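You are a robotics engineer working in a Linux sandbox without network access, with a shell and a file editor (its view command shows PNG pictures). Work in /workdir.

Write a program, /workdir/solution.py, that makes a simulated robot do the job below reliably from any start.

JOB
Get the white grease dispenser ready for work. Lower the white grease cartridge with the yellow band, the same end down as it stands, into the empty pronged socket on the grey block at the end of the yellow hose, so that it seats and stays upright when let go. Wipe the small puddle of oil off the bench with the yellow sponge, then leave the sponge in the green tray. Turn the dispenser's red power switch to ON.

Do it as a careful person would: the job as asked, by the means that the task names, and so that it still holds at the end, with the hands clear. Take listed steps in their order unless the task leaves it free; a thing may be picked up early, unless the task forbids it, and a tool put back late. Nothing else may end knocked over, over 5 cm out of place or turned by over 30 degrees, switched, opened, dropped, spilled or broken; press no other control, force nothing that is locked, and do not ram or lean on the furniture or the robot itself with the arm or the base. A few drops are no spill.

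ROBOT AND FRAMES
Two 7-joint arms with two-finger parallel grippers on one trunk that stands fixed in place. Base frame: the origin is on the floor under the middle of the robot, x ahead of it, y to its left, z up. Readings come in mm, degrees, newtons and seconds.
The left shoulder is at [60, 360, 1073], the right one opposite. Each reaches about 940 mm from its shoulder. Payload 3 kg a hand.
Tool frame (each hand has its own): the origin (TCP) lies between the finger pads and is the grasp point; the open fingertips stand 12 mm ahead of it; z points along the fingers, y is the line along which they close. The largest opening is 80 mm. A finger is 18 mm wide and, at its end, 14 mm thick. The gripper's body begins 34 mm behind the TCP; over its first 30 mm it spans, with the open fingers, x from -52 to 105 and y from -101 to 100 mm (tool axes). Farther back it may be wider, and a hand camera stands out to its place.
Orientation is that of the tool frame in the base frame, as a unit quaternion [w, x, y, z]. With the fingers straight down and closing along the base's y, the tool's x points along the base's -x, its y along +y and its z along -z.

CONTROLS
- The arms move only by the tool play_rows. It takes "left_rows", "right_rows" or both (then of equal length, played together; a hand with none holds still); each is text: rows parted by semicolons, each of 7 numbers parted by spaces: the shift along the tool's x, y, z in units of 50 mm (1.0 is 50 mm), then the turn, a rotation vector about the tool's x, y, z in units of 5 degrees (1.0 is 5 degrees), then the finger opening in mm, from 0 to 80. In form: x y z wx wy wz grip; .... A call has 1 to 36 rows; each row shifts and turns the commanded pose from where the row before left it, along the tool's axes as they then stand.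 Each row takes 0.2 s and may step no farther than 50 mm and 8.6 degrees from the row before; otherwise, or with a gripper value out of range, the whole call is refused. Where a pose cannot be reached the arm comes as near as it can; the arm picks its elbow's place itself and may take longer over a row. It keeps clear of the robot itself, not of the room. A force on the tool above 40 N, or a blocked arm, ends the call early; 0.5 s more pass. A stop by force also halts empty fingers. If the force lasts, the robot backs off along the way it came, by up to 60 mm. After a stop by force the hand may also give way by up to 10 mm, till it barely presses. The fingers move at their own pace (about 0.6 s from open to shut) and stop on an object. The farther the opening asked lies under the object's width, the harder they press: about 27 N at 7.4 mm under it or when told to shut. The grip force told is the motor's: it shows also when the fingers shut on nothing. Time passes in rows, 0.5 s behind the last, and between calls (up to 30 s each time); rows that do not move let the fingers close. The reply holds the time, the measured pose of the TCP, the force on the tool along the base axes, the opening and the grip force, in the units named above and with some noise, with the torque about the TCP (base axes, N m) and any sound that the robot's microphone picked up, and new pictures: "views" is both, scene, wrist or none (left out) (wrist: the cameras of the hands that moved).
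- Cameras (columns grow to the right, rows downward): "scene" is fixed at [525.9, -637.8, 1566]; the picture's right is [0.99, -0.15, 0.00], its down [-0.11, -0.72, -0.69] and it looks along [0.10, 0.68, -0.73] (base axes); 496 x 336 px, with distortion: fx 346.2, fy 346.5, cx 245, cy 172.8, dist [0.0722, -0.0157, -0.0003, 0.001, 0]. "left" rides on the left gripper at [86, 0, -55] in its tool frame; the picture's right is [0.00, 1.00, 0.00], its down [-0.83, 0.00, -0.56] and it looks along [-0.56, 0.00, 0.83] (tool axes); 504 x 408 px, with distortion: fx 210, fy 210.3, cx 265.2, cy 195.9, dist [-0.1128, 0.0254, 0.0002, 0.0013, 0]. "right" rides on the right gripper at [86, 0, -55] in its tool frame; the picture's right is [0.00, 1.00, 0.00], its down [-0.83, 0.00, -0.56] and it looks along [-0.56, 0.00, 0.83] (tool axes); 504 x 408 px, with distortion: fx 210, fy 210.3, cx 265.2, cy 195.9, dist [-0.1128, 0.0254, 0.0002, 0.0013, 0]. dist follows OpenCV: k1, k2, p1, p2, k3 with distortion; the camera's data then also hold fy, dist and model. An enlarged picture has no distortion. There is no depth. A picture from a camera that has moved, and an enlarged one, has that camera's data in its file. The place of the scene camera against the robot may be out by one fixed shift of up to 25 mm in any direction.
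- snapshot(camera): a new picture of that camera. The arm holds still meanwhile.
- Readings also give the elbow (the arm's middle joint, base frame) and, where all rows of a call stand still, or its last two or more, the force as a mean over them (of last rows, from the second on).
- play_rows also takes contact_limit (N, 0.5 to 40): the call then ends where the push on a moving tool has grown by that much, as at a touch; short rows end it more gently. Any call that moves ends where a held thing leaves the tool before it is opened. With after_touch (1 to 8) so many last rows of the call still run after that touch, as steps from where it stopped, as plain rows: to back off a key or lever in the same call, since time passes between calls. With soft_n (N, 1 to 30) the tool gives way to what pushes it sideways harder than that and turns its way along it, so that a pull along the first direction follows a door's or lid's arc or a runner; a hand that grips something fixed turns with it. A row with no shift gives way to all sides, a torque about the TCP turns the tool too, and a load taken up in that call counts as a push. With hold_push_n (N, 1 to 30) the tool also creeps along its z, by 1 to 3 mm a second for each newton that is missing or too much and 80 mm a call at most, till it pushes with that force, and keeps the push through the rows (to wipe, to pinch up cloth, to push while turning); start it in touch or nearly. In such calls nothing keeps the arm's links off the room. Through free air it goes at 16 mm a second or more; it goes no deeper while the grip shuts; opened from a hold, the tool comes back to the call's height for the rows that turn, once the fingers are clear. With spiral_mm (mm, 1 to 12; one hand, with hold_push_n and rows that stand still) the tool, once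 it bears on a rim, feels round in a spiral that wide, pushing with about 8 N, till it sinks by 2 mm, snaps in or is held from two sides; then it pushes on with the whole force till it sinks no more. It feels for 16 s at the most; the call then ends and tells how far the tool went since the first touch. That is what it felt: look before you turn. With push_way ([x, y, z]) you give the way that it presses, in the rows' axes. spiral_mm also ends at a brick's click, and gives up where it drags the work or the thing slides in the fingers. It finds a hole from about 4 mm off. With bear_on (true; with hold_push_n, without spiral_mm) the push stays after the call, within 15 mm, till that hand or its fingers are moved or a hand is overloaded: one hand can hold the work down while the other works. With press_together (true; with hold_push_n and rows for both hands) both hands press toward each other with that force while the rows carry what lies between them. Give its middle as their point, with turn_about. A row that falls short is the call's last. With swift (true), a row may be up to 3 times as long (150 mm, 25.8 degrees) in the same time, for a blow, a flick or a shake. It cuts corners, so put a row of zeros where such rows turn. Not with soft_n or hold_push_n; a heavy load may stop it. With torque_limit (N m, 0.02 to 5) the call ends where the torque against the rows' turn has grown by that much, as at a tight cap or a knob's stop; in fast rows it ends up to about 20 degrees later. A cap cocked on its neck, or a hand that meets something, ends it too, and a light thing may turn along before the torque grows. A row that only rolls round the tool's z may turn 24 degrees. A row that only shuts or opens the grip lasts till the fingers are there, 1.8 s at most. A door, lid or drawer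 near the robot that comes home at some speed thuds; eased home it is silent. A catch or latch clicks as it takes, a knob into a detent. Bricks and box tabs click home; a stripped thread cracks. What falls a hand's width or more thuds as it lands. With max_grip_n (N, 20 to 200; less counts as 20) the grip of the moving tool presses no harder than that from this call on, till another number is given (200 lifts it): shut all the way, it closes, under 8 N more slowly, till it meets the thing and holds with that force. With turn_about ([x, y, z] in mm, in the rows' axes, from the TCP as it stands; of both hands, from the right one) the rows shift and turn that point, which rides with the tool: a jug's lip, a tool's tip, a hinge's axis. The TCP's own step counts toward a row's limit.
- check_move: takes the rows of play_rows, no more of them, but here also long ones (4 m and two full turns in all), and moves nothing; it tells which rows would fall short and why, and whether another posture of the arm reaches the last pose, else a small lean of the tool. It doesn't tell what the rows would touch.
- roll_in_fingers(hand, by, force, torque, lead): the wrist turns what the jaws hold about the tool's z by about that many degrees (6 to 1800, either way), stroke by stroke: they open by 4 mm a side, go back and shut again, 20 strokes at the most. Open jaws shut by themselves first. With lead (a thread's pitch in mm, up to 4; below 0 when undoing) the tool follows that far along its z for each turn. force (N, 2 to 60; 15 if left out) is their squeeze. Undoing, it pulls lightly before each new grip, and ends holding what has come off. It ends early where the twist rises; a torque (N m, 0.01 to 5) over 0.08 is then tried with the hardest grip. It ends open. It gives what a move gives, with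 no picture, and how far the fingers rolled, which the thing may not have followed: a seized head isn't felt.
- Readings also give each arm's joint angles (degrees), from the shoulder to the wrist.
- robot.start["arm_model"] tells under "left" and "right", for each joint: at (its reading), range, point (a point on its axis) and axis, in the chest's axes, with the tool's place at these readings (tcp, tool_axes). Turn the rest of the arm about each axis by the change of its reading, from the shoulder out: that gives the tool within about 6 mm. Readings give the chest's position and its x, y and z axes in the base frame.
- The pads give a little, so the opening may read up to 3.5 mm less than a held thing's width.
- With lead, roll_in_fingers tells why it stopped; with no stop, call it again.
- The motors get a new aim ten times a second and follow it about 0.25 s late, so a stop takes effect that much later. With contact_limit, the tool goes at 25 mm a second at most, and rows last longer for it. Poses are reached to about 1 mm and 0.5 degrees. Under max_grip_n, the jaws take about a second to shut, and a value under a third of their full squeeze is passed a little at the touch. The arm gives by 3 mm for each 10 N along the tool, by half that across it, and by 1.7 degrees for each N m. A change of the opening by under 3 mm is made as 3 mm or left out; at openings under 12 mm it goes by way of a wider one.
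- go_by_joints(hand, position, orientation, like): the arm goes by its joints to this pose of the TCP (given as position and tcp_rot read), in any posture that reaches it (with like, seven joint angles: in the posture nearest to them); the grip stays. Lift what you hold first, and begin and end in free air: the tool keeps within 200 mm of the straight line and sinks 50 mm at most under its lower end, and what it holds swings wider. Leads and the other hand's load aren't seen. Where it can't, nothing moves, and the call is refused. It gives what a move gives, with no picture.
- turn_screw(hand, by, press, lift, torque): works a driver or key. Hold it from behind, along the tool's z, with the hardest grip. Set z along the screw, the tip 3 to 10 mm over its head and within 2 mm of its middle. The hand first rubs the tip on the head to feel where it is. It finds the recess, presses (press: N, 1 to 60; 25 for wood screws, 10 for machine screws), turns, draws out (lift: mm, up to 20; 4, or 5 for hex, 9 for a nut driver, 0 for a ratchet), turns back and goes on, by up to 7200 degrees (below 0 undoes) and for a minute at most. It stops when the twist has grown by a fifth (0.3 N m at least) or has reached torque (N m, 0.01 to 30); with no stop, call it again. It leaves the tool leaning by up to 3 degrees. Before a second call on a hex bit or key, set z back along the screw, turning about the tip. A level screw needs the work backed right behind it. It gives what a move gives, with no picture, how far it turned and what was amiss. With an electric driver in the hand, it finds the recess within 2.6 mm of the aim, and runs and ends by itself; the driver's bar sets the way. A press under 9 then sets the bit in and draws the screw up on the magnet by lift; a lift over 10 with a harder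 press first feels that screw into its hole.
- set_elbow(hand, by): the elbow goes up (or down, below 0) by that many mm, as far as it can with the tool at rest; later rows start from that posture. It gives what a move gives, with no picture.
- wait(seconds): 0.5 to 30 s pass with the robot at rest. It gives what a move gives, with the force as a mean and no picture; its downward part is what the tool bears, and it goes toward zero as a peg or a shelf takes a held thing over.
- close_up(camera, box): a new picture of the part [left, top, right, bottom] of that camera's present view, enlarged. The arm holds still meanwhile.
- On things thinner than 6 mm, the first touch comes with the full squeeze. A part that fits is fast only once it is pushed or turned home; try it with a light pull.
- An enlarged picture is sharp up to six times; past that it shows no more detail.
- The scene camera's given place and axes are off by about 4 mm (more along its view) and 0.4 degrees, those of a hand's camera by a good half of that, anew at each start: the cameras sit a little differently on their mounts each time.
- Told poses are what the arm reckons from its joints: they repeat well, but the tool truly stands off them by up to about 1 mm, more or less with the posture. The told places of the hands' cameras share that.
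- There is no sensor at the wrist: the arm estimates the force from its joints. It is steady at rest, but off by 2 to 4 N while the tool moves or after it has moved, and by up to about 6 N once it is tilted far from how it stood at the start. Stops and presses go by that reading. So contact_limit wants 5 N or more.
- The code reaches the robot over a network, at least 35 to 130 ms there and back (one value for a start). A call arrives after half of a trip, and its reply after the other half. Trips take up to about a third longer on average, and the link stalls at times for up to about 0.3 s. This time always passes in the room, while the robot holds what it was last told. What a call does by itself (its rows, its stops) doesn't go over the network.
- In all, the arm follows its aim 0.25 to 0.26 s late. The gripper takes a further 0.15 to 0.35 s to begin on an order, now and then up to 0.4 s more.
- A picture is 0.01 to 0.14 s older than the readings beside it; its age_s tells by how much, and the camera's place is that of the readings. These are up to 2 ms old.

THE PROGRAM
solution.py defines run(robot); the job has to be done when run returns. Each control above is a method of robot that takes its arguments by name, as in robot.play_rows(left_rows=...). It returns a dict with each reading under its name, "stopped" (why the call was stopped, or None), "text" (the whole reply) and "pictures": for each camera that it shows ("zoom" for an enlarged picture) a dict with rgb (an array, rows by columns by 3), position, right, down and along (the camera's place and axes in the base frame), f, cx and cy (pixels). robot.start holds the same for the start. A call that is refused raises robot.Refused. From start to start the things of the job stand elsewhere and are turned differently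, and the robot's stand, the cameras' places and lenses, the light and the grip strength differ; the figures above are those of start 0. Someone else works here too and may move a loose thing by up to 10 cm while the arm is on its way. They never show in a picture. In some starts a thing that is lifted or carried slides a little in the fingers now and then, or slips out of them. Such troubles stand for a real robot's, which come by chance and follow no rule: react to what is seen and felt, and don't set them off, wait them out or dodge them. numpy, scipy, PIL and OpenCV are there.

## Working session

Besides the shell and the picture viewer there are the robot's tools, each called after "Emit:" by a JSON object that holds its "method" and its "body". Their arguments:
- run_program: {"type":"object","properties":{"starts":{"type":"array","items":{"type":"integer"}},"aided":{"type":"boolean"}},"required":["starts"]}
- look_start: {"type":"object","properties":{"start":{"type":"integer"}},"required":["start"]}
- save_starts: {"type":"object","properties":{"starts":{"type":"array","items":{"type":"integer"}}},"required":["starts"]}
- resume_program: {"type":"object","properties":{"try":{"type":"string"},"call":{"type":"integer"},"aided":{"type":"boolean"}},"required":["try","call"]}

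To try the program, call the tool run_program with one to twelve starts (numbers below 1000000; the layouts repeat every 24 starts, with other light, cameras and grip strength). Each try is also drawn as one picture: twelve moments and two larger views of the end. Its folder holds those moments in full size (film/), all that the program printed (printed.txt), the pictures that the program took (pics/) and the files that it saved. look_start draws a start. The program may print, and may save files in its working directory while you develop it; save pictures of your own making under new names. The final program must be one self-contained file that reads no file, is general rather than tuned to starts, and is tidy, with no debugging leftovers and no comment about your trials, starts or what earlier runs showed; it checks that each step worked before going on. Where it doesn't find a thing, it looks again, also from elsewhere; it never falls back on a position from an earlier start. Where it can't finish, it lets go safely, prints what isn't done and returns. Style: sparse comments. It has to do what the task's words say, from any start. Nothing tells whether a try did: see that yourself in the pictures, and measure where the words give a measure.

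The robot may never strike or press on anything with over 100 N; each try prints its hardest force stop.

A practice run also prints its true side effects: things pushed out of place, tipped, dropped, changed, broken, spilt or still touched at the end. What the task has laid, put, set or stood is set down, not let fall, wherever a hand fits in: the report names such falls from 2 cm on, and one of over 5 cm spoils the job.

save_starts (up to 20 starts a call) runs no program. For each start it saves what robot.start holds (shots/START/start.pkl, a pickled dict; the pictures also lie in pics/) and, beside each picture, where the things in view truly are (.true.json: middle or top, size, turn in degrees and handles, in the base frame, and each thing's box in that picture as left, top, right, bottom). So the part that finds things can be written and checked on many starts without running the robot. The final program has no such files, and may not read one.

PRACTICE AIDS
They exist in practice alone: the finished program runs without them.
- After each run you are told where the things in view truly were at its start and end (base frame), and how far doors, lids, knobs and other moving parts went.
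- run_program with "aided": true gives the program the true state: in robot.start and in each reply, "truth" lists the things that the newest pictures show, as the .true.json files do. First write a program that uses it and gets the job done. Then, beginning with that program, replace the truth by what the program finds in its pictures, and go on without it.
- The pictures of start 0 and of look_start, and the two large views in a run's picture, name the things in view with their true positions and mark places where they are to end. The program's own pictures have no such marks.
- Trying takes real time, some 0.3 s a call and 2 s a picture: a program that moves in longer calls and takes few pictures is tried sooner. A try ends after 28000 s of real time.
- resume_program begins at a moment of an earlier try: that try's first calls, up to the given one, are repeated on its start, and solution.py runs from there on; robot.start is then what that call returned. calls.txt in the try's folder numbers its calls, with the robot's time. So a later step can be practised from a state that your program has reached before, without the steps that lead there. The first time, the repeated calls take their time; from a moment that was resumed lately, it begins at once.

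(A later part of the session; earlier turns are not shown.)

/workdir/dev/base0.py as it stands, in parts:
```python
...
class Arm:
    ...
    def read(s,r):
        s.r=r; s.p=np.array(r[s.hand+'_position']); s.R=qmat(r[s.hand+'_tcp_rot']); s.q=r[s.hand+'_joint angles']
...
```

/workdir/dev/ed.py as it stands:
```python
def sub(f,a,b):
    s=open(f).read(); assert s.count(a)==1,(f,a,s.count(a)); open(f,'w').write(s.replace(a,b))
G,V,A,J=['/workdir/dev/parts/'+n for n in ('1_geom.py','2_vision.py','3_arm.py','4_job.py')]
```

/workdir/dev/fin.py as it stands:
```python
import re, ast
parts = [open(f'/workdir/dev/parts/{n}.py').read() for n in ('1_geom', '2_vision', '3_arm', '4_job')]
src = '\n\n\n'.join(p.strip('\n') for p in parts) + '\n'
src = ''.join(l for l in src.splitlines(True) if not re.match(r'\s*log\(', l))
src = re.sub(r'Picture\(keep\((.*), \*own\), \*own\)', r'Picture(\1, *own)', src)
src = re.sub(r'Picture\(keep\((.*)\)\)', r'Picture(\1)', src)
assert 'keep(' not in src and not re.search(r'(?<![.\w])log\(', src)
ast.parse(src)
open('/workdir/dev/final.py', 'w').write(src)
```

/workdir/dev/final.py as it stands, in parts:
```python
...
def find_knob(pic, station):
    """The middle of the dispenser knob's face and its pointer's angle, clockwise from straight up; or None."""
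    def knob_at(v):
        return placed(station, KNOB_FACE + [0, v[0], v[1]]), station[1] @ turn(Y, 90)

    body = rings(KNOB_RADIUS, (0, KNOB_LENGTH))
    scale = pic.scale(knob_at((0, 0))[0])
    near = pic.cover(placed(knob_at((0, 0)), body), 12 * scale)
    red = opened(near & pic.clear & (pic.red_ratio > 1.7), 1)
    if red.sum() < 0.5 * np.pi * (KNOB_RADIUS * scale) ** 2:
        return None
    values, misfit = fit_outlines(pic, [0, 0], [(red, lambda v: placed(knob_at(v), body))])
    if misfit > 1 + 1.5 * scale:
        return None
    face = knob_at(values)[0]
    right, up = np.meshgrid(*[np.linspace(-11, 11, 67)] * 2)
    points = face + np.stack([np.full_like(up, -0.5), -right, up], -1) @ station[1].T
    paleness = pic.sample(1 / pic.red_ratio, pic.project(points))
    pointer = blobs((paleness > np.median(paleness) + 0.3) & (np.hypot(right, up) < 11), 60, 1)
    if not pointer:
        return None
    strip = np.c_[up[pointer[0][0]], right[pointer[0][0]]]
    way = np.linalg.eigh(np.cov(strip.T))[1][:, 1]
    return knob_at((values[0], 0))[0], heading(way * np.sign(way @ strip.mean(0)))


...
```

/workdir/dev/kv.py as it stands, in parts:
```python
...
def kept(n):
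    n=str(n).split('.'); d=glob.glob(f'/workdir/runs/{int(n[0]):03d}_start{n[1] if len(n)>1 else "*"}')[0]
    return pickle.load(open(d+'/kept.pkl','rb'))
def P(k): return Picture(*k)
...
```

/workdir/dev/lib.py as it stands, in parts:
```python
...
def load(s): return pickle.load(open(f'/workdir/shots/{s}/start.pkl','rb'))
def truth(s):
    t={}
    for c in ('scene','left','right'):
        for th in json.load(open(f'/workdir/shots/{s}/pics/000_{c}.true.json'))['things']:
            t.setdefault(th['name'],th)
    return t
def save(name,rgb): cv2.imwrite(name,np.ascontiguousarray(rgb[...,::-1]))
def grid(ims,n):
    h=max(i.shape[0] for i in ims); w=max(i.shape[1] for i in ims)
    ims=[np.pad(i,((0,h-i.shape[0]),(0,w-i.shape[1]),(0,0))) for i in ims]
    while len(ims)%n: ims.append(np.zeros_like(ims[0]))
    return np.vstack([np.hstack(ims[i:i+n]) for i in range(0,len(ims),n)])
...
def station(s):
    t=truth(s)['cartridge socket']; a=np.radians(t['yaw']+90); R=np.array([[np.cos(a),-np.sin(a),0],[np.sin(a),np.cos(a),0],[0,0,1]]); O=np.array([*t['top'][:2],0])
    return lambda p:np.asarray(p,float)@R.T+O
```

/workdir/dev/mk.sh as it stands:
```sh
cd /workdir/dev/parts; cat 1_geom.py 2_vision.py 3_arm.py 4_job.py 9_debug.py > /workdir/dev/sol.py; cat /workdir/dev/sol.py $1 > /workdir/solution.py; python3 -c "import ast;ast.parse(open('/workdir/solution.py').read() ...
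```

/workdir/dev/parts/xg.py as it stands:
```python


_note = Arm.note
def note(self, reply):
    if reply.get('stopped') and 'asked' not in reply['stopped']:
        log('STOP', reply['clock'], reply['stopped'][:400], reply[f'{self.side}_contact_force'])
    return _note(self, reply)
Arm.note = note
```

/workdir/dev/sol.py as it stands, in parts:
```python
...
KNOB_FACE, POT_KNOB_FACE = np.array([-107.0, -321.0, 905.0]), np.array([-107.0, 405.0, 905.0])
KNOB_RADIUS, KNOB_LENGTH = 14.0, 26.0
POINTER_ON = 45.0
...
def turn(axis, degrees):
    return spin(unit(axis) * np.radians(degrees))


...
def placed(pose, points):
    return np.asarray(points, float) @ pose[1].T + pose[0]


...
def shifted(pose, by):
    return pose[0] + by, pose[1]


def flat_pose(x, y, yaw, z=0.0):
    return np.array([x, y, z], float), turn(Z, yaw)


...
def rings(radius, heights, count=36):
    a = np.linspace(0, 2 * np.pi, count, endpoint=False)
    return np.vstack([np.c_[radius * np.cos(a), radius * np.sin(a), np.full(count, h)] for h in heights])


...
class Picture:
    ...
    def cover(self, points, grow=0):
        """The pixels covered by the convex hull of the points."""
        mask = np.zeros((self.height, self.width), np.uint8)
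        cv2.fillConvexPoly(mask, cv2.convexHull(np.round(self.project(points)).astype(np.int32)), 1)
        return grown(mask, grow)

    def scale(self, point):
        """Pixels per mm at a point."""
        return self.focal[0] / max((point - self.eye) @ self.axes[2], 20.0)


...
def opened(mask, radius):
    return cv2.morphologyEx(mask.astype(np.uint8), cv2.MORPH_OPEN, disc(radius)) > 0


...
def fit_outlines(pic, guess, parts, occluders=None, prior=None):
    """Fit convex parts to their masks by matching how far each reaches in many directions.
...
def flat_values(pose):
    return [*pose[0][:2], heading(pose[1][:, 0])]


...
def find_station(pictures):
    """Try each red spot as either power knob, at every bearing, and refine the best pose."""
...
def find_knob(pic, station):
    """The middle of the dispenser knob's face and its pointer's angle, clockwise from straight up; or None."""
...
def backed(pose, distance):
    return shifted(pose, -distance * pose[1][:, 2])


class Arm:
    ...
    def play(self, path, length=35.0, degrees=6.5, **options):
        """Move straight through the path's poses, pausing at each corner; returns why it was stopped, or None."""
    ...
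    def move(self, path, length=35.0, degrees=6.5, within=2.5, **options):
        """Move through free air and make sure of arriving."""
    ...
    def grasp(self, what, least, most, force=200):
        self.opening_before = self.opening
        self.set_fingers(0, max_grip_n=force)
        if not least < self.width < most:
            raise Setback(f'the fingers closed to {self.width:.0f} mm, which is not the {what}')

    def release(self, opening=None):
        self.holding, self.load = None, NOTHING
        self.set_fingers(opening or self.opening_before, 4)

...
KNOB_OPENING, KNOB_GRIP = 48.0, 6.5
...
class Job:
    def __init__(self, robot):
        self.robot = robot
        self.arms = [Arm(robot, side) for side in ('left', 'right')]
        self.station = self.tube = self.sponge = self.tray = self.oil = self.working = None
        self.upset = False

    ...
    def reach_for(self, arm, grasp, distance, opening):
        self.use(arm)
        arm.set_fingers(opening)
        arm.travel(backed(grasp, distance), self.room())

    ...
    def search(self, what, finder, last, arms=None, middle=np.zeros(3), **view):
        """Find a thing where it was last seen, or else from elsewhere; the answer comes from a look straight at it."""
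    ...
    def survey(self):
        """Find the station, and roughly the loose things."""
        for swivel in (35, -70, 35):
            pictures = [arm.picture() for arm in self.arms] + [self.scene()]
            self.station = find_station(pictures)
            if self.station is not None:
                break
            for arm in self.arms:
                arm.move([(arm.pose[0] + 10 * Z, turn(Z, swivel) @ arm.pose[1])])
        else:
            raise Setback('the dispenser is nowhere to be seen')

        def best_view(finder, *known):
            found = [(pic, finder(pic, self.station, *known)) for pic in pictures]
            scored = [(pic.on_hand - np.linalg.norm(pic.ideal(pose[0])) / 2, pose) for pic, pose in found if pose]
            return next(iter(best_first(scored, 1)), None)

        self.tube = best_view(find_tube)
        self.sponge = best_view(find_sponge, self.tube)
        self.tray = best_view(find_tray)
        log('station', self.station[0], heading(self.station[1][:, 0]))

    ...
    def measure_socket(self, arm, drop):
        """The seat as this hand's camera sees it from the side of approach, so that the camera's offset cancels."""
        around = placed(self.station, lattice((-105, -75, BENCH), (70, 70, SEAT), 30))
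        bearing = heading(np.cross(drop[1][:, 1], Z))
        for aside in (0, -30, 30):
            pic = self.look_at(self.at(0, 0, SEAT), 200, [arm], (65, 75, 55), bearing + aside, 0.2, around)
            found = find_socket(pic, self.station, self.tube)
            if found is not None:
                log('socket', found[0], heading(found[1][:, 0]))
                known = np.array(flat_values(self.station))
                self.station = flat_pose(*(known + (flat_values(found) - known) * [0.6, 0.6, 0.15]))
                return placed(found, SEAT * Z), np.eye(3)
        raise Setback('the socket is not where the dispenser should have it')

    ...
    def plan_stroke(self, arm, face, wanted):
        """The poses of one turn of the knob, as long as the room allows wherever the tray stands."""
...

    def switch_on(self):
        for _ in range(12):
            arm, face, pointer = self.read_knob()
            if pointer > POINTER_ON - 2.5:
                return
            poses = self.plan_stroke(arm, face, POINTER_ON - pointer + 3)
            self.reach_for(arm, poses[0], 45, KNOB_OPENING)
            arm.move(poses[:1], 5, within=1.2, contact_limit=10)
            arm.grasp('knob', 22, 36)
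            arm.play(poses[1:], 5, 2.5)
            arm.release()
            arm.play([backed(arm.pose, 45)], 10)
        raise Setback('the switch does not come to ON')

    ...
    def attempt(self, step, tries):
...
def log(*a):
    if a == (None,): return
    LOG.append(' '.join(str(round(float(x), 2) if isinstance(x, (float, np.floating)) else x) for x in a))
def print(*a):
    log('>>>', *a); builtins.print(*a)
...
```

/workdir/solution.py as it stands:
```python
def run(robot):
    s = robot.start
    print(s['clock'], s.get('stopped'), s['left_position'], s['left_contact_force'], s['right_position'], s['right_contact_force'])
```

```bash
cd /workdir; grep -n "^station\|^socket\|^knob\|^stroke\|^seated\|>>>\|^found\|^plan\|^foot" runs/024_start210/log.txt | cut -c1-220; python3 - <<'E'
import glob,re,numpy as np,sys
sys.path.insert(0,'/workdir/dev')
from lib import truth
rows=[]
for d in sorted(glob.glob('/workdir/runs/0*_start*')):
    run,s=int(d.split('/')[-1][:3]),int(d.split('start')[1])
    if run not in (11,14,15,19,22,24): continue
    L=open(d+'/log.txt').read().split('\n'); t=truth(s%24)
    k=t['cartridge socket']; yaw=np.radians(k['yaw']+90); ax=np.array([np.cos(yaw),np.sin(yaw),0]); ay=np.array([-np.sin(yaw),np.cos(yaw),0])
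    st=[np.array(re.search(r'\[([^]]*)\]',l).group(1).split(),float) for l in L if l.startswith('station')][0]
    kn=[np.array(re.search(r'\[([^]]*)\]',l).group(1).replace(',',' ').split(),float) for l in L if l.startswith('knob (')]
    face=np.array([*k['top'][:2],0])-107*ax-321*ay+[0,0,905]
    i=[j for j,l in enumerate(L) if l.startswith('stroke')]
    F=[]
    for j in i:
        for l in L[j:j+10]:
            if ' play ' in l and re.search(r' w (2[5-9]|3[0-5])',l):
                F.append(np.linalg.norm(eval(re.search(r'F (\[[^]]*\])',l).group(1)))); break
    print(run,s,'st %.1f'%((st-[*k['top'][:2],0])@ax),'knob x %.1f y'%((kn[0]-face)@ax),np.round([(q-face)@ay for q in kn],1),'F',np.round(F))
E
```

```text
4:station [890.76 117.42   0.  ] 0.18
8:found cartridge [761.51 367.8  820.  ] [-128.49  250.77  820.  ] 0.0 [0. 0. 1.]
9:plan left grasp [ 0.64  0.   -0.77] x [-0.77  0.   -0.64] at [  0.   0. 106.] gap 40.0 drop [ 0.56 -0.32 -0.77] to [890.76 117.42 860.  ] [0. 0. 1.]
13:socket fit 226 [ 5.7  -4.16 -0.79]
14:socket [896.46 113.26  -0.79] 0.43
30:>>> seat_cartridge: the cartridge slipped out of the fingers
39:found cartridge [782.19 320.97 838.25] [-111.21  206.47  838.25] -178.96 [-1.   -0.02  0.  ]
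40:plan left grasp [ 0.34 -0.11 -0.93] x [0.94 0.06 0.34] at [ -4.96  -0.61 106.  ] gap 6.8 drop [ 0.72 -0.6  -0.34] to [894.18 114.92 860.  ] [0. 0. 1.]
44:socket fit 240 [ 1.52 -1.91 -0.48]
45:socket [895.7  113.01  -0.48] 0.45
68:foot [ 1.78 -1.08  3.35]
73:seated [-2.71 -4.55  3.5 ]
77:found cartridge [893.23 111.59 852.93] [ -1.87  -2.18 852.93] -0.0 [0. 0. 1.]
78:plan left grasp [ 0.56 -0.33 -0.76] x [-0.66  0.38 -0.64] at [ -0.   0. 106.] gap 30.4 drop [ 0.56 -0.32 -0.77] to [895.09 113.78 860.  ] [0. 0. 1.]
82:socket fit 185 [ 1.62 -0.65 -1.52]
83:socket [896.71 113.12  -1.52] 0.48
104:foot [-0.11 -0.5   0.26]
109:seated [ 0.2  -1.42  0.07]
113:found tray [ 664.   -155.48  820.  ] [-233.39 -267.71  820.  ] 118.6 [0. 0. 1.]
121:found sponge [673.51 230.24 835.  ] [-221.97  117.96  835.  ] 99.55 [0. 0. 1.]
144:found tray [ 673.48 -157.12  820.  ] [-223.92 -269.4   820.  ] 121.24 [0. 0. 1.]
152:found sponge [651.64 111.27 835.  ] [-244.43   -0.91  835.  ] 149.8 [0. 0. 1.]
171:found tray [ 664.03 -156.17  820.  ] [-233.37 -268.4   820.  ] 118.42 [0. 0. 1.]
177:knob (array([ 790.64, -205.13,  905.  ]), np.float64(-44.4030846962754))
178:stroke 33 5.38 52.0
190:knob (array([ 790.63, -203.79,  905.  ]), np.float64(-12.153679647988437))
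191:stroke 33 5.38 52.0
203:knob (array([ 790.64, -204.29,  905.  ]), np.float64(22.261658419034553))
204:stroke 25.74 5.38 52.0
216:knob (array([ 790.64, -204.23,  905.  ]), np.float64(44.270801906229494))
218:>>> Done.
11 14 st -0.9 knob x 2.2 y [-0.7 -1.2 -0.5 -0.1 -0.2] F [6. 7. 5. 3.]
11 16 st 1.8 knob x 2.1 y [2.4 2.6 2.2 2.4 2.6] F [ 9. 10.  7.  6.]
11 19 st 0.1 knob x -0.8 y [0.  0.1 0.3 0.3 0.5] F [6. 6. 4. 4.]
11 21 st -0.5 knob x 0.6 y [2.  2.1 2.  2.2] F [9. 9. 5.]
14 100 st -1.3 knob x -1.0 y [0.4 1.2 0.3 0.4] F [3. 2. 3.]
14 101 st -0.5 knob x -1.8 y [-2.1 -2.5 -2.1 -1.8] F [ 7. 12. 10.]
14 102 st -0.7 knob x 0.1 y [0.2 0.1 0.2 0.3] F [5. 5. 4.]
14 103 st -1.7 knob x 0.1 y [-0.2  0.1  0.3  0.7] F [3. 4. 7.]
14 104 st 0.5 knob x 0.6 y [ 0.3 -0.5 -0.1  0.1] F [4. 7. 3.]
14 105 st 0.3 knob x -0.7 y [-0.3 -0.1  0.1 -0.4] F [4. 4. 3.]
14 106 st 1.9 knob x 4.9 y [1.9 1.4 1.7 1.6] F [6. 5. 4.]
14 107 st 0.8 knob x 3.4 y [1.3 1.  1.5 1.5] F [7. 7. 8.]
14 108 st -0.6 knob x 0.4 y [ 0.1  0.3 -0.4  0.3] F [7. 2. 7.]
14 109 st 2.2 knob x 3.7 y [0.6 0.8 0.8 0.8 1.1] F [4. 4. 4. 6.]
14 110 st -2.1 knob x -2.6 y [0.2 0.4 0.4 0.5] F [6. 8. 4.]
14 111 st 2.5 knob x 2.9 y [-1.7 -0.8 -1.  -0.5] F [7. 5. 7.]
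15 112 st -1.4 knob x 1.5 y [-1.1 -0.9 -1.4 -0.9] F [6. 5. 8.]
15 113 st -3.4 knob x -2.0 y [-0.6 -0.9 -0.5 -0.4] F [5. 5. 7.]
15 114 st -0.8 knob x -0.8 y [1.3 1.1 1.2 1.4] F [5. 4. 4.]
15 115 st -1.9 knob x 0.2 y [0.3 0.2 1.  0.6] F [2. 6. 6.]
15 116 st -0.5 knob x 2.7 y [-2.  -0.7 -2.1 -2.1] F [8. 5. 9.]
15 117 st -0.3 knob x 0.4 y [-0.6 -0.4 -0.2 -0.2] F [4. 4. 5.]
19 143 st -2.0 knob x -1.3 y [2.2 2.6 2.4 2.6] F [ 6. 10. 10.]
19 144 st -2.4 knob x 1.5 y [-2.3 -2.1 -0.6 -1.4] F [8. 9. 5.]
19 145 st -1.9 knob x -2.9 y [-1.2 -2.1 -2.4 -1.5] F [4. 8. 6.]
19 146 st -1.4 knob x 0.8 y [-0.6 -0.6 -0.5 -0.7] F [4. 4. 5.]
19 147 st -1.0 knob x 0.4 y [-0.4 -0.1  0.1 -0.1] F [6. 6. 5.]
19 148 st 0.6 knob x 2.6 y [-2.6 -2.4 -2.5 -2.2] F [7. 6. 7.]
19 149 st -0.8 knob x 0.4 y [-1.9 -2.2 -1.8 -1.5] F [8. 7. 8.]
19 150 st -3.4 knob x -1.5 y [0.  0.3 0.2 0.4] F [3. 5. 1.]
19 151 st 0.5 knob x 2.9 y [-0.2 -0.2  0.2  0.2] F [4. 2. 2.]
19 152 st -1.6 knob x 0.3 y [0.3 0.5 0.4 0.5] F [5. 3. 3.]
19 153 st -1.2 knob x 0.6 y [-0.6 -0.4 -0.7 -0.5] F [1. 4. 5.]
19 154 st -3.2 knob x -2.5 y [2.6 2.  2.8 2.8] F [3. 7. 7.]
22 165 st -1.4 knob x 1.0 y [-0.5 -0.6 -0.6 -0.3] F [3. 6. 3.]
22 166 st 0.2 knob x 2.6 y [-0.7 -0.5  0.3 -0.3] F [6. 8. 4.]
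22 167 st 0.2 knob x 0.8 y [-0.1 -0.3 -0.1  0.1] F [3. 3. 6.]
22 168 st -0.1 knob x 1.8 y [3.2 3.1 3.1 3.3] F [9. 9. 9.]
22 169 st -1.8 knob x -1.4 y [-1.2 -1.  -1.2 -1.6] F [6. 3. 5.]
22 170 st 1.0 knob x 1.1 y [3.7 3.5 3.6 3.6] F [12. 12.  9.]
24 210 st 0.8 knob x 7.6 y [0.9 2.2 1.7 1.8] F [21. 20. 21.]
```

Emit:
{"method": "resume_program", "body": {"try": "023_start210", "call": 102}}

```text
start 210: the program ran to its end; ended at 176 s after 0 calls; force stops 0; side effects: none; picture: runs/027_start210/film.png
truly, at the start (base frame, mm): grease cartridge middle [758.0, 367.0, 882.0], turned -122.0 degrees; cartridge socket top [890.0, 115.0, 860.0], turned -90.0 degrees; sponge middle [670.0, 230.0, 835.0]; parts tray middle [666.0, -154.0, 845.0], turned 119.0 degrees; grease dispenser power switch middle [795.0, -206.0, 905.0], turned to 0.0 degrees (shut 0.0, open 90.0); grease dispenser dose button middle [801.0, -294.0, 905.0], slid to -0.0 (shut 0.0, open 2.0); grease dispenser grease nozzle middle [890.0, -30.0, 1025.0], slid to -0.0 (shut 0.0, open 77.0)
truly, at the end (base frame, mm): grease cartridge middle [889.0, 116.0, 922.0], turned -153.0 degrees; cartridge socket top [890.0, 115.0, 860.0], turned -90.0 degrees; sponge middle [675.0, -156.0, 840.0]; parts tray middle [666.0, -154.0, 845.0], turned 119.0 degrees; grease dispenser power switch middle [795.0, -206.0, 905.0], turned to 0.0 degrees (shut 0.0, open 90.0); grease dispenser dose button middle [801.0, -294.0, 905.0], slid to -0.0 (shut 0.0, open 2.0); grease dispenser grease nozzle middle [890.0, -30.0, 1025.0], slid to -0.0 (shut 0.0, open 77.0); staking press left button middle [781.0, -650.0, 925.0], slid to -0.0 (shut 0.0, open 2.0)
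truly, parts that move: grease dispenser power switch turns from 0 (shut) to 90 (open) degrees: 0 at the start, 0 to 0 on the way, 0 at the end; grease dispenser dose button slides from 0 (shut) to 2 (open) mm: -0 at the start, -0 to -0 on the way, -0 at the end; grease dispenser grease nozzle slides from 0 (shut) to 77 (open) mm: -0 at the start, -0 to -0 on the way, -0 at the end; coil bench right drawer slides from 0 (shut) to 336 (open) mm: 0 at the start, 0 to 0 on the way, 0 at the end; staking press left button slides from 0 (shut) to 2 (open) mm: -0 at the start, -0 to -0 on the way, -0 at the end
175.7 None [400.0, 409.9, 1162.8] [-0.5, 1.1, 0.2] [795.6, -204.7, 906.2] [-8.4, 1.4, 3.2]
```

```bash
cd /workdir/dev; python3 - <<'E'
from ed import *
sub(J, "self.station = self.tube = self.sponge = self.tray = self.oil = self.working = None", "self.station = self.surveyed = self.tube = self.sponge = self.tray = self.oil = self.working = None")
sub(J, "            self.station = find_station(pictures)\n", "            self.station = self.surveyed = find_station(pictures)\n")
sub(J, """                known = np.array(flat_values(self.station))
                self.station = flat_pose(*(known + (flat_values(found) - known) * [0.6, 0.6, 0.15]))
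""", """                known = np.array(flat_values(self.surveyed))
                self.station = flat_pose(*(known + (flat_values(found) - known) * [0.5, 0.5, 0.15]))
""")
sub(J, """    def switch_on(self):
""", """    def turn_knob(self, arm, poses):
        \"\"\"Make one stroke, a little farther out if the fingertips meet the panel.\"\"\"
        axis = self.station[1][:, 0]
        self.reach_for(arm, poses[0], 45, KNOB_OPENING)
        arm.play(poses[:1], 5, contact_limit=10)
        short = (poses[0][0] - arm.pose[0]) @ axis
        log('short', short)
        if 1.2 < short < 8:
            poses = [shifted(pose, -(short + 2.5) * axis) for pose in poses]
        arm.move(poses[:1], 5, within=1.2, contact_limit=10)
        arm.grasp('knob', 22, 36)
        arm.play(poses[1:], 5, 2.5)
        arm.release()
        arm.play([backed(arm.pose, 45)], 10)

    def switch_on(self):
""")
sub(J, """            poses = self.plan_stroke(arm, face, POINTER_ON - pointer + 3)
            self.reach_for(arm, poses[0], 45, KNOB_OPENING)
            arm.move(poses[:1], 5, within=1.2, contact_limit=10)
            arm.grasp('knob', 22, 36)
            arm.play(poses[1:], 5, 2.5)
            arm.release()
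            arm.play([backed(arm.pose, 45)], 10)
""", """            self.turn_knob(arm, self.plan_stroke(arm, face, POINTER_ON - pointer + 3))
""")
E
cat parts/xg.py > parts/xh.py; cat >> parts/xh.py <<'E'
def work(self):
    self.survey()
    rng = np.random.default_rng(int(self.robot.start['pictures']['scene']['rgb'].astype(int).sum()))
    bias = rng.choice([6.5, 8, 10, -3])
    print('bias', bias)
    self.station = shifted(self.station, bias * self.station[1][:, 0])
    print([self.attempt(step, 4) for step in (self.switch_on, self.withdraw)])
Job.work = work
E
sh mk.sh xh.py
```

```text
(no output)
```

Emit:
{"method": "run_program", "body": {"starts": [171,172,173,174,175,176]}}

```text
start 171: the program ran to its end; ended at 61 s after 42 calls; force stops 0; side effects: none; picture: runs/028_start171/film.png
truly, at the start (base frame, mm): grease cartridge middle [735.0, 197.0, 882.0], turned -66.0 degrees; cartridge socket top [890.0, 15.0, 860.0], turned -90.0 degrees; sponge middle [670.0, 130.0, 835.0]; parts tray middle [662.0, -381.0, 845.0], turned 71.0 degrees; grease dispenser power switch middle [795.0, -306.0, 905.0], turned to 0.0 degrees (shut 0.0, open 90.0); grease dispenser dose button middle [801.0, -394.0, 905.0], slid to -0.0 (shut 0.0, open 2.0); solder pot power switch middle [795.0, 420.0, 905.0], turned to 0.0 degrees (shut 0.0, open 90.0); grease dispenser grease nozzle middle [890.0, -130.0, 1025.0], slid to -0.0 (shut 0.0, open 77.0); coil bench right drawer middle [709.0, -270.0, 721.0], slid to 0.0 (shut 0.0, open 336.0)
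truly, at the end (base frame, mm): grease cartridge middle [735.0, 197.0, 882.0], turned -66.0 degrees; cartridge socket top [890.0, 15.0, 860.0], turned -90.0 degrees; sponge middle [670.0, 130.0, 835.0]; parts tray middle [662.0, -381.0, 845.0], turned 71.0 degrees; grease dispenser power switch middle [795.0, -306.0, 905.0], turned to 90.0 degrees (shut 0.0, open 90.0)
truly, parts that move: grease dispenser power switch turns from 0 (shut) to 90 (open) degrees: 0 at the start, 0 to 90 on the way, 90 at the end; grease dispenser dose button slides from 0 (shut) to 2 (open) mm: -0 at the start, -0 to -0 on the way, -0 at the end; solder pot power switch turns from 0 (shut) to 90 (open) degrees: 0 at the start, 0 to 0 on the way, 0 at the end; grease dispenser grease nozzle slides from 0 (shut) to 77 (open) mm: -0 at the start, -0 to -0 on the way, -0 at the end; coil bench right drawer slides from 0 (shut) to 336 (open) mm: 0 at the start, 0 to 0 on the way, 0 at the end; staking press left button slides from 0 (shut) to 2 (open) mm: -0 at the start, -0 to -0 on the way, -0 at the end
bias 6.5
[True, True]

start 172: the program ran to its end; ended at 62 s after 44 calls; force stops 0; side effects: none; picture: runs/028_start172/film.png
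truly, at the start (base frame, mm): grease cartridge middle [842.0, 345.0, 882.0], turned 125.0 degrees; cartridge socket top [890.0, 115.0, 860.0], turned -90.0 degrees; sponge middle [670.0, 230.0, 835.0]; parts tray middle [668.0, -250.0, 845.0], turned 87.0 degrees; grease dispenser power switch middle [795.0, -206.0, 905.0], turned to 0.0 degrees (shut 0.0, open 90.0); grease dispenser dose button middle [801.0, -294.0, 905.0], slid to -0.0 (shut 0.0, open 2.0); grease dispenser grease nozzle middle [890.0, -30.0, 1025.0], slid to -0.0 (shut 0.0, open 77.0); coil bench right drawer middle [709.0, -170.0, 721.0], slid to 0.0 (shut 0.0, open 336.0); solder pot power switch middle [795.0, 520.0, 905.0], turned to 0.0 degrees (shut 0.0, open 90.0)
truly, at the end (base frame, mm): grease cartridge middle [842.0, 345.0, 882.0], turned 125.0 degrees; cartridge socket top [890.0, 115.0, 860.0], turned -90.0 degrees; sponge middle [670.0, 230.0, 835.0]; parts tray middle [668.0, -250.0, 845.0], turned 87.0 degrees; grease dispenser power switch middle [795.0, -206.0, 905.0], turned to 90.0 degrees (shut 0.0, open 90.0)
truly, parts that move: grease dispenser power switch turns from 0 (shut) to 90 (open) degrees: 0 at the start, 0 to 90 on the way, 90 at the end; grease dispenser dose button slides from 0 (shut) to 2 (open) mm: -0 at the start, -0 to -0 on the way, -0 at the end; grease dispenser grease nozzle slides from 0 (shut) to 77 (open) mm: -0 at the start, -0 to -0 on the way, -0 at the end; coil bench right drawer slides from 0 (shut) to 336 (open) mm: 0 at the start, 0 to 0 on the way, 0 at the end; solder pot power switch turns from 0 (shut) to 90 (open) degrees: 0 at the start, 0 to 0 on the way, 0 at the end; staking press left button slides from 0 (shut) to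 2 (open) mm: -0 at the start, -0 to -0 on the way, -0 at the end
bias 8.0
[True, True]

start 173: the program ran to its end; ended at 55 s after 42 calls; force stops 0; side effects: none; picture: runs/028_start173/film.png
truly, at the start (base frame, mm): grease cartridge middle [905.0, 273.0, 882.0], turned -135.0 degrees; cartridge socket top [890.0, 65.0, 860.0], turned -90.0 degrees; sponge middle [670.0, 180.0, 835.0]; parts tray middle [692.0, -271.0, 845.0], turned -178.0 degrees; grease dispenser power switch middle [795.0, -256.0, 905.0], turned to 0.0 degrees (shut 0.0, open 90.0); grease dispenser dose button middle [801.0, -344.0, 905.0], slid to -0.0 (shut 0.0, open 2.0); grease dispenser grease nozzle middle [890.0, -80.0, 1025.0], slid to -0.0 (shut 0.0, open 77.0); solder pot power switch middle [795.0, 470.0, 905.0], turned to 0.0 degrees (shut 0.0, open 90.0); coil bench right drawer middle [709.0, -220.0, 721.0], slid to 0.0 (shut 0.0, open 336.0)
truly, at the end (base frame, mm): grease cartridge middle [905.0, 273.0, 882.0], turned -135.0 degrees; cartridge socket top [890.0, 65.0, 860.0], turned -90.0 degrees; sponge middle [670.0, 180.0, 835.0]; parts tray middle [692.0, -271.0, 845.0], turned -178.0 degrees; grease dispenser power switch middle [795.0, -256.0, 905.0], turned to 90.0 degrees (shut 0.0, open 90.0)
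truly, parts that move: grease dispenser power switch turns from 0 (shut) to 90 (open) degrees: 0 at the start, 0 to 90 on the way, 90 at the end; grease dispenser dose button slides from 0 (shut) to 2 (open) mm: -0 at the start, -0 to -0 on the way, -0 at the end; grease dispenser grease nozzle slides from 0 (shut) to 77 (open) mm: -0 at the start, -0 to -0 on the way, -0 at the end; solder pot power switch turns from 0 (shut) to 90 (open) degrees: 0 at the start, 0 to 0 on the way, 0 at the end; coil bench right drawer slides from 0 (shut) to 336 (open) mm: 0 at the start, 0 to 0 on the way, 0 at the end; staking press left button slides from 0 (shut) to 2 (open) mm: -0 at the start, -0 to -0 on the way, -0 at the end
bias -3.0
[True, True]

start 174: the program ran to its end; ended at 59 s after 42 calls; force stops 0; side effects: none; picture: runs/028_start174/film.png
truly, at the start (base frame, mm): grease cartridge middle [773.0, 266.0, 882.0], turned 91.0 degrees; cartridge socket top [890.0, 15.0, 860.0], turned -90.0 degrees; sponge middle [670.0, 130.0, 835.0]; parts tray middle [635.0, -239.0, 845.0], turned -94.0 degrees; grease dispenser power switch middle [795.0, -306.0, 905.0], turned to 0.0 degrees (shut 0.0, open 90.0); solder pot power switch middle [795.0, 420.0, 905.0], turned to 0.0 degrees (shut 0.0, open 90.0); grease dispenser dose button middle [801.0, -394.0, 905.0], slid to -0.0 (shut 0.0, open 2.0); grease dispenser grease nozzle middle [890.0, -130.0, 1025.0], slid to -0.0 (shut 0.0, open 77.0); coil bench right drawer middle [709.0, -270.0, 721.0], slid to 0.0 (shut 0.0, open 336.0)
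truly, at the end (base frame, mm): grease cartridge middle [773.0, 266.0, 882.0], turned 91.0 degrees; cartridge socket top [890.0, 15.0, 860.0], turned -90.0 degrees; sponge middle [670.0, 130.0, 835.0]; parts tray middle [635.0, -239.0, 845.0], turned -94.0 degrees; grease dispenser power switch middle [795.0, -306.0, 905.0], turned to 90.0 degrees (shut 0.0, open 90.0)
truly, parts that move: grease dispenser power switch turns from 0 (shut) to 90 (open) degrees: 0 at the start, 0 to 90 on the way, 90 at the end; solder pot power switch turns from 0 (shut) to 90 (open) degrees: 0 at the start, 0 to 0 on the way, 0 at the end; grease dispenser dose button slides from 0 (shut) to 2 (open) mm: -0 at the start, -0 to -0 on the way, -0 at the end; grease dispenser grease nozzle slides from 0 (shut) to 77 (open) mm: -0 at the start, -0 to -0 on the way, -0 at the end; coil bench right drawer slides from 0 (shut) to 336 (open) mm: 0 at the start, 0 to 0 on the way, 0 at the end; staking press left button slides from 0 (shut) to 2 (open) mm: -0 at the start, -0 to -0 on the way, -0 at the end
bias -3.0
[True, True]

start 175: the program ran to its end; ended at 80 s after 73 calls; force stops 0; side effects: none; picture: runs/028_start175/film.png
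truly, at the start (base frame, mm): grease cartridge middle [713.0, 316.0, 882.0], turned -22.0 degrees; cartridge socket top [890.0, 115.0, 860.0], turned -90.0 degrees; sponge middle [670.0, 230.0, 835.0]; parts tray middle [658.0, -61.0, 845.0], turned 23.0 degrees; grease dispenser power switch middle [795.0, -206.0, 905.0], turned to 0.0 degrees (shut 0.0, open 90.0); grease dispenser dose button middle [801.0, -294.0, 905.0], slid to -0.0 (shut 0.0, open 2.0); grease dispenser grease nozzle middle [890.0, -30.0, 1025.0], slid to -0.0 (shut 0.0, open 77.0); coil bench right drawer middle [709.0, -170.0, 721.0], slid to 0.0 (shut 0.0, open 336.0)
truly, at the end (base frame, mm): grease cartridge middle [713.0, 316.0, 882.0], turned -22.0 degrees; cartridge socket top [890.0, 115.0, 860.0], turned -90.0 degrees; sponge middle [670.0, 230.0, 835.0]; parts tray middle [658.0, -61.0, 845.0], turned 23.0 degrees; grease dispenser power switch middle [795.0, -206.0, 905.0], turned to 90.0 degrees (shut 0.0, open 90.0)
truly, parts that move: grease dispenser power switch turns from 0 (shut) to 90 (open) degrees: 0 at the start, 0 to 90 on the way, 90 at the end; grease dispenser dose button slides from 0 (shut) to 2 (open) mm: -0 at the start, -0 to -0 on the way, -0 at the end; grease dispenser grease nozzle slides from 0 (shut) to 77 (open) mm: -0 at the start, -0 to -0 on the way, -0 at the end; coil bench right drawer slides from 0 (shut) to 336 (open) mm: 0 at the start, 0 to 0 on the way, 0 at the end; staking press left button slides from 0 (shut) to 2 (open) mm: -0 at the start, -0 to -0 on the way, -0 at the end
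bias 8.0
switch_on: the power switch cannot be made out
switch_on: the power switch cannot be made out
[True, True]

start 176: the program ran to its end; ended at 62 s after 50 calls; force stops 0; side effects: none; picture: runs/028_start176/film.png
truly, at the start (base frame, mm): grease cartridge middle [874.0, 185.0, 882.0], turned 99.0 degrees; cartridge socket top [890.0, 65.0, 860.0], turned -90.0 degrees; sponge middle [670.0, 180.0, 835.0]; parts tray middle [674.0, -117.0, 845.0], turned 176.0 degrees; grease dispenser power switch middle [795.0, -256.0, 905.0], turned to 0.0 degrees (shut 0.0, open 90.0); grease dispenser dose button middle [801.0, -344.0, 905.0], slid to -0.0 (shut 0.0, open 2.0); grease dispenser grease nozzle middle [890.0, -80.0, 1025.0], slid to -0.0 (shut 0.0, open 77.0); solder pot power switch middle [795.0, 470.0, 905.0], turned to 0.0 degrees (shut 0.0, open 90.0)
truly, at the end (base frame, mm): grease cartridge middle [874.0, 185.0, 882.0], turned 99.0 degrees; cartridge socket top [890.0, 65.0, 860.0], turned -90.0 degrees; sponge middle [670.0, 180.0, 835.0]; parts tray middle [674.0, -117.0, 845.0], turned 176.0 degrees; grease dispenser power switch middle [795.0, -256.0, 905.0], turned to 90.0 degrees (shut 0.0, open 90.0)
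truly, parts that move: grease dispenser power switch turns from 0 (shut) to 90 (open) degrees: 0 at the start, 0 to 90 on the way, 90 at the end; grease dispenser dose button slides from 0 (shut) to 2 (open) mm: -0 at the start, -0 to -0 on the way, -0 at the end; grease dispenser grease nozzle slides from 0 (shut) to 77 (open) mm: -0 at the start, -0 to -0 on the way, -0 at the end; solder pot power switch turns from 0 (shut) to 90 (open) degrees: 0 at the start, 0 to 0 on the way, 0 at the end; coil bench right drawer slides from 0 (shut) to 336 (open) mm: 0 at the start, 0 to 0 on the way, 0 at the end; staking press left button slides from 0 (shut) to 2 (open) mm: -0 at the start, -0 to -0 on the way, -0 at the end
bias 8.0
[True, True]
```

```bash
cd /workdir; for d in runs/028_start*; do echo == $d; grep "^short\|STOP\|>>>\| w [23][0-9]\.. F" $d/log.txt | cut -c1-150; done
```

```text
== runs/028_start171
>>> bias 6.5
short 0.1
right play 15 {} at [ 795.2 -306.5  905.5] err [0.9  0.26 0.5 ] w 31.5 F [3.6, 5.1, 3.1] t 18.4  
short 0.3
right play 15 {} at [ 795.  -306.5  904.6] err [ 0.7   0.07 -0.4 ] w 31.3 F [5.1, 1.4, 1.4] t 36.4  
short 0.5
right play 13 {} at [ 793.9 -306.3  903.9] err [-0.4   0.54 -1.1 ] w 31.0 F [-3.6, 4.8, 0.9] t 52.2  ['heard: click']
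>>> [True, True]
== runs/028_start172
>>> bias 8.0
short 1.23
right play 15 {} at [ 793.3 -207.8  905.7] err [ 0.2  -1.24  0.7 ] w 31.5 F [-2.3, -7.5, 0.3] t 18.4  
short 1.54
right play 15 {} at [ 792.8 -207.8  905.5] err [-0.   -0.93  0.5 ] w 31.2 F [-4.0, -7.1, 0.4] t 34.8  
short 1.64
right play 13 {} at [ 792.6 -207.5  904.3] err [-0.1 -0.7 -0.7] w 31.2 F [-4.5, -4.0, 0.8] t 51.5  ['heard: click']
>>> [True, True]
== runs/028_start173
>>> bias -3.0
short 0.18
right play 15 {} at [ 786.4 -255.5  905.8] err [-0.08  0.11  0.8 ] w 30.4 F [0.4, -0.8, 5.6] t 15.7  
short 0.08
right play 15 {} at [ 787.5 -255.8  906. ] err [ 1.02 -0.67  1.  ] w 30.4 F [7.2, 0.0, 4.2] t 32.1  
short 1.68
right play 13 {} at [ 783.  -255.4  904.5] err [ 0.7  -0.57 -0.5 ] w 29.4 F [4.9, -1.5, 3.4] t 47.0  ['heard: click']
>>> [True, True]
== runs/028_start174
>>> bias -3.0
short 0.51
right play 15 {} at [ 791.2 -305.2  904.7] err [ 0.68  2.49 -0.3 ] w 30.9 F [3.4, 9.2, -0.5] t 16.9  
short 0.61
right play 15 {} at [ 791.3 -305.5  905.7] err [0.79 0.65 0.7 ] w 30.9 F [1.4, 4.6, -0.4] t 32.9  
short 0.32
right play 13 {} at [ 790.6 -305.2  904.5] err [ 0.08  2.06 -0.5 ] w 30.7 F [-1.6, 6.5, -1.9] t 49.8  ['heard: click']
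>>> [True, True]
== runs/028_start175
>>> bias 8.0
short 5.69
right play 15 {} at [ 792.8 -205.3  906.4] err [ 0.29 -1.74  1.4 ] w 31.5 F [-0.5, -3.7, 3.4] t 17.2  
>>> switch_on: the power switch cannot be made out
>>> switch_on: the power switch cannot be made out
short 5.71
right play 15 {} at [ 793.  -205.2  905.8] err [0.49 0.97 0.8 ] w 31.3 F [3.5, 5.7, 1.7] t 52.7  
short 5.6
right play 12 {} at [ 793.  -204.8  904.1] err [ 0.39  0.43 -0.9 ] w 31.1 F [-1.2, 5.3, 0.2] t 71.5  ['heard: click']
>>> [True, True]
== runs/028_start176
>>> bias 8.0
short 5.54
right play 15 {} at [ 793.2 -256.3  904.1] err [ 0.09  1.67 -0.9 ] w 31.2 F [1.0, 1.9, -1.7] t 16.7  
short 5.54
right play 15 {} at [ 793.3 -256.6  904.9] err [ 0.2  -1.64 -0.1 ] w 31.2 F [-0.4, -11.4, -1.5] t 33.9  
short 5.65
right play 12 {} at [ 792.9 -256.5  903.1] err [-0.1   2.61 -1.9 ] w 31.0 F [2.6, 5.4, -0.5] t 53.1  ['heard: click']
>>> [True, True]
```

```bash
cd /workdir/dev; cat kv.py; cat > kn.py <<'E'
import sys,glob,re,pickle,numpy as np,cv2
from kv import *
import sol
d='/workdir/runs/028_start175'
L=open(d+'/log.txt').read().split('\n'); K=pickle.load(open(d+'/kept.pkl','rb'))
o=[l for l in L if l.startswith('station')][0]; v=[float(x) for x in re.findall(r'-?\d+\.?\d*',o)]
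ids=[int(L[i-1].split()[1]) for i,l in enumerate(L) if l.startswith('knob')]
ims=[]
for i in ids:
    pic=P(K[i]); out=[]
    for b in (0,4,8):
        st=flat_pose(v[0]+b,v[1],v[3])
        def knob_at(v): return placed(st, KNOB_FACE + [0, v[0], v[1]]), st[1] @ turn(Y, 90)
        body = rings(KNOB_RADIUS, (0, KNOB_LENGTH)); scale = pic.scale(knob_at((0, 0))[0])
        near = pic.cover(placed(knob_at((0, 0)), body), 12 * scale)
        red = opened(near & pic.clear & (pic.red_ratio > 1.7), 1)
        values, misfit = fit_outlines(pic, [0, 0], [(red, lambda v: placed(knob_at(v), body))])
        k=find_knob(pic,st)
        out.append(f'b{b} {values.round(1)} misfit {misfit/scale:.2f}mm lim {(1+1.5*scale)/scale:.2f} {k and round(k[1],1)}')
    builtins.print(i,*out,sep=' | ')
    ims.append(cv2.resize(np.asarray(K[i][0]['rgb']),(252,204)))
builtins.print(o); save('/tmp/v.png',grid(ims,6))
E
python3 kn.py
```

```text
import sys, pickle, glob, numpy as np, cv2
from lib import *
import sol
from sol import *
def kept(n):
    n=str(n).split('.'); d=glob.glob(f'/workdir/runs/{int(n[0]):03d}_start{n[1] if len(n)>1 else "*"}')[0]
    return pickle.load(open(d+'/kept.pkl','rb'))
def P(k): return Picture(*k)
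def dots(im,pic,pts,col=(255,0,255),k=1):
    for p in pic.project(pts):
        cv2.circle(im,tuple(np.round((p+.5)*k-.5).astype(int)),1,col,-1)
def up(k,f=1): 
    im=np.ascontiguousarray(np.asarray(k[0]['rgb'],np.uint8)); return cv2.resize(im,None,fx=f,fy=f,interpolation=cv2.INTER_CUBIC)
if __name__=='__main__':
    ims=[]
    for a in sys.argv[1:]:
        if '.' in a: K=kept(a); run=a; continue
        i=int(a); im=up(K[i]); im=cv2.resize(im,(504,408)); cv2.putText(im,f'{run}:{i}',(5,20),0,0.7,(255,0,255),2); ims.append(im)
    save('/tmp/v.png',grid(ims,min(3,len(ims))))
4 | b0 [1.8 1.8] misfit 0.82mm lim 1.69 -44.5 | b4 [1.8 0.9] misfit 1.20mm lim 1.69 -44.2 | b8 [ 2.1 -0.1] misfit 1.62mm lim 1.70 -44.4
6 | b0 [2.2 1.5] misfit 1.17mm lim 1.69 -11.2 | b4 [0.5 0.2] misfit 1.83mm lim 1.69 None | b8 [ 0.8 -0.7] misfit 2.12mm lim 1.70 None
8 | b0 [2.8 1.1] misfit 1.24mm lim 1.70 -10.4 | b4 [ 2.1 -1.1] misfit 1.69mm lim 1.70 -9.6 | b8 [ 2.8 -2.6] misfit 1.98mm lim 1.71 None
10 | b0 [ 0.7 -2. ] misfit 0.57mm lim 1.70 -11.6 | b4 [0.6 0.2] misfit 1.43mm lim 1.70 -11.3 | b8 [-0.4 -0.9] misfit 1.78mm lim 1.71 None
12 | b0 [1.2 1.5] misfit 1.07mm lim 1.69 -10.5 | b4 [1.1 0.5] misfit 1.62mm lim 1.69 -10.6 | b8 [ 0.8 -0.5] misfit 2.14mm lim 1.70 None
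14 | b0 [2.4 1.3] misfit 1.21mm lim 1.70 -10.6 | b4 [ 1.6 -1. ] misfit 1.61mm lim 1.70 -10.1 | b8 [ 2.3 -2.5] misfit 1.94mm lim 1.71 None
16 | b0 [ 0.4 -2. ] misfit 0.57mm lim 1.70 -11.6 | b4 [0.4 0. ] misfit 1.35mm lim 1.70 -11.4 | b8 [-0.7 -1. ] misfit 1.78mm lim 1.71 None
18 | b0 [0.8 1.5] misfit 1.25mm lim 1.69 -10.8 | b4 [0.5 0.4] misfit 1.85mm lim 1.69 None | b8 [ 0.7 -0.4] misfit 2.17mm lim 1.70 None
20 | b0 [2.9 1.2] misfit 1.30mm lim 1.70 -10.8 | b4 [ 2.1 -1.1] misfit 1.64mm lim 1.70 -10.1 | b8 [ 2.8 -2.7] misfit 2.01mm lim 1.71 None
22 | b0 [ 0.5 -1.9] misfit 0.55mm lim 1.70 -11.7 | b4 [0.4 0.1] misfit 1.31mm lim 1.71 -11.2 | b8 [-0.5 -1. ] misfit 1.68mm lim 1.71 -11.2
24 | b0 [2.6 1.8] misfit 1.03mm lim 1.69 23.8 | b4 [0.9 0.5] misfit 1.70mm lim 1.69 None | b8 [ 0.7 -0.5] misfit 2.13mm lim 1.70 None
26 | b0 [2.1 1.2] misfit 0.96mm lim 1.70 23.9 | b4 [ 2.1 -0.7] misfit 1.57mm lim 1.70 24.2 | b8 [ 2.7 -2.2] misfit 2.12mm lim 1.71 None
28 | b0 [ 0.8 -1.5] misfit 0.46mm lim 1.70 23.4 | b4 [1.3 0.2] misfit 1.14mm lim 1.70 23.3 | b8 [ 0.4 -0.9] misfit 1.54mm lim 1.71 23.1
30 | b0 [1.9 1.8] misfit 0.85mm lim 1.69 44.6 | b4 [2.3 0.8] misfit 1.24mm lim 1.69 45.1 | b8 [ 2.8 -0.3] misfit 1.62mm lim 1.70 44.7
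station [891.11 116.07   0.  ] 0.38
```

View /tmp/v.png

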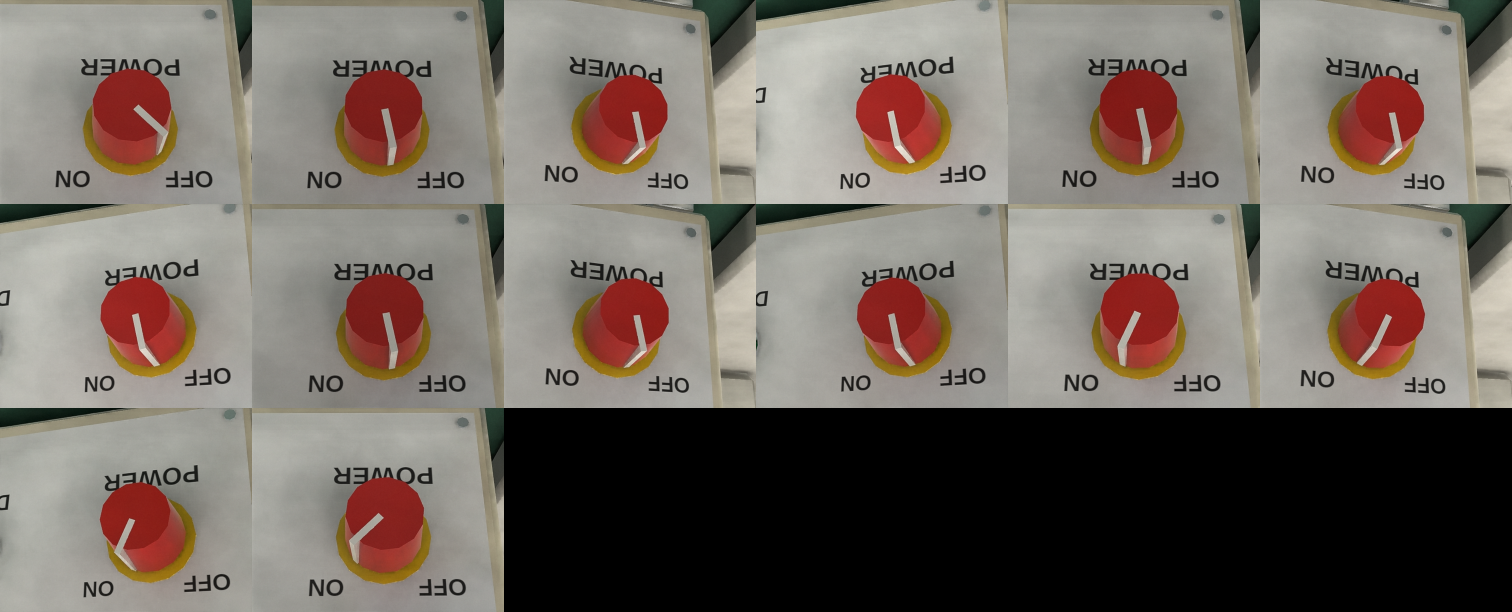

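```bash
cd /workdir/dev; python3 - <<'E'
from ed import *
sub(V, "if misfit > 1 + 1.5 * scale:", "if misfit > 1 + 2.5 * scale:")
E
sh mk.sh; python3 kn.py | sed 's/\[[^]]*\] misfit [0-9.]*mm lim [0-9.]*//g'; python3 fin.py; awk 'length>120' final.py; diff final_1.py final.py; cp final.py /workdir/solution.py; md5sum /workdir/solution.py
```

```text
4 | b0  -44.5 | b4  -44.2 | b8  -44.4
6 | b0  -11.2 | b4  -10.7 | b8  -10.7
8 | b0  -10.4 | b4  -9.6 | b8  -10.1
10 | b0  -11.6 | b4  -11.3 | b8  -11.4
12 | b0  -10.5 | b4  -10.6 | b8  -10.7
14 | b0  -10.6 | b4  -10.1 | b8  -9.6
16 | b0  -11.6 | b4  -11.4 | b8  -11.5
18 | b0  -10.8 | b4  -10.7 | b8  -10.7
20 | b0  -10.8 | b4  -10.1 | b8  -9.7
22 | b0  -11.7 | b4  -11.2 | b8  -11.2
24 | b0  23.8 | b4  24.0 | b8  23.9
26 | b0  23.9 | b4  24.2 | b8  24.2
28 | b0  23.4 | b4  23.3 | b8  23.1
30 | b0  44.6 | b4  45.1 | b8  44.7
station [891.11 116.07   0.  ] 0.38
719c719
<     if misfit > 1 + 1.5 * scale:
---
>     if misfit > 1 + 2.5 * scale:
1069c1069
<         self.station = self.tube = self.sponge = self.tray = self.oil = self.working = None
---
>         self.station = self.surveyed = self.tube = self.sponge = self.tray = self.oil = self.working = None
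1168c1168
<             self.station = find_station(pictures)
---
>             self.station = self.surveyed = find_station(pictures)
1198,1199c1198,1199
<                 known = np.array(flat_values(self.station))
<                 self.station = flat_pose(*(known + (flat_values(found) - known) * [0.6, 0.6, 0.15]))
---
>                 known = np.array(flat_values(self.surveyed))
>                 self.station = flat_pose(*(known + (flat_values(found) - known) * [0.5, 0.5, 0.15]))
1574a1575,1588
>     def turn_knob(self, arm, poses):
>         """Make one stroke, a little farther out if the fingertips meet the panel."""
>         axis = self.station[1][:, 0]
>         self.reach_for(arm, poses[0], 45, KNOB_OPENING)
>         arm.play(poses[:1], 5, contact_limit=10)
>         short = (poses[0][0] - arm.pose[0]) @ axis
>         if 1.2 < short < 8:
>             poses = [shifted(pose, -(short + 2.5) * axis) for pose in poses]
>         arm.move(poses[:1], 5, within=1.2, contact_limit=10)
>         arm.grasp('knob', 22, 36)
>         arm.play(poses[1:], 5, 2.5)
>         arm.release()
>         arm.play([backed(arm.pose, 45)], 10)
> 
1580,1586c1594
<             poses = self.plan_stroke(arm, face, POINTER_ON - pointer + 3)
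<             self.reach_for(arm, poses[0], 45, KNOB_OPENING)
<             arm.move(poses[:1], 5, within=1.2, contact_limit=10)
<             arm.grasp('knob', 22, 36)
<             arm.play(poses[1:], 5, 2.5)
<             arm.release()
<             arm.play([backed(arm.pose, 45)], 10)
---
>             self.turn_knob(arm, self.plan_stroke(arm, face, POINTER_ON - pointer + 3))
c9b1ee9e8cfb3658d61b552c82c41a6f  /workdir/solution.py
```

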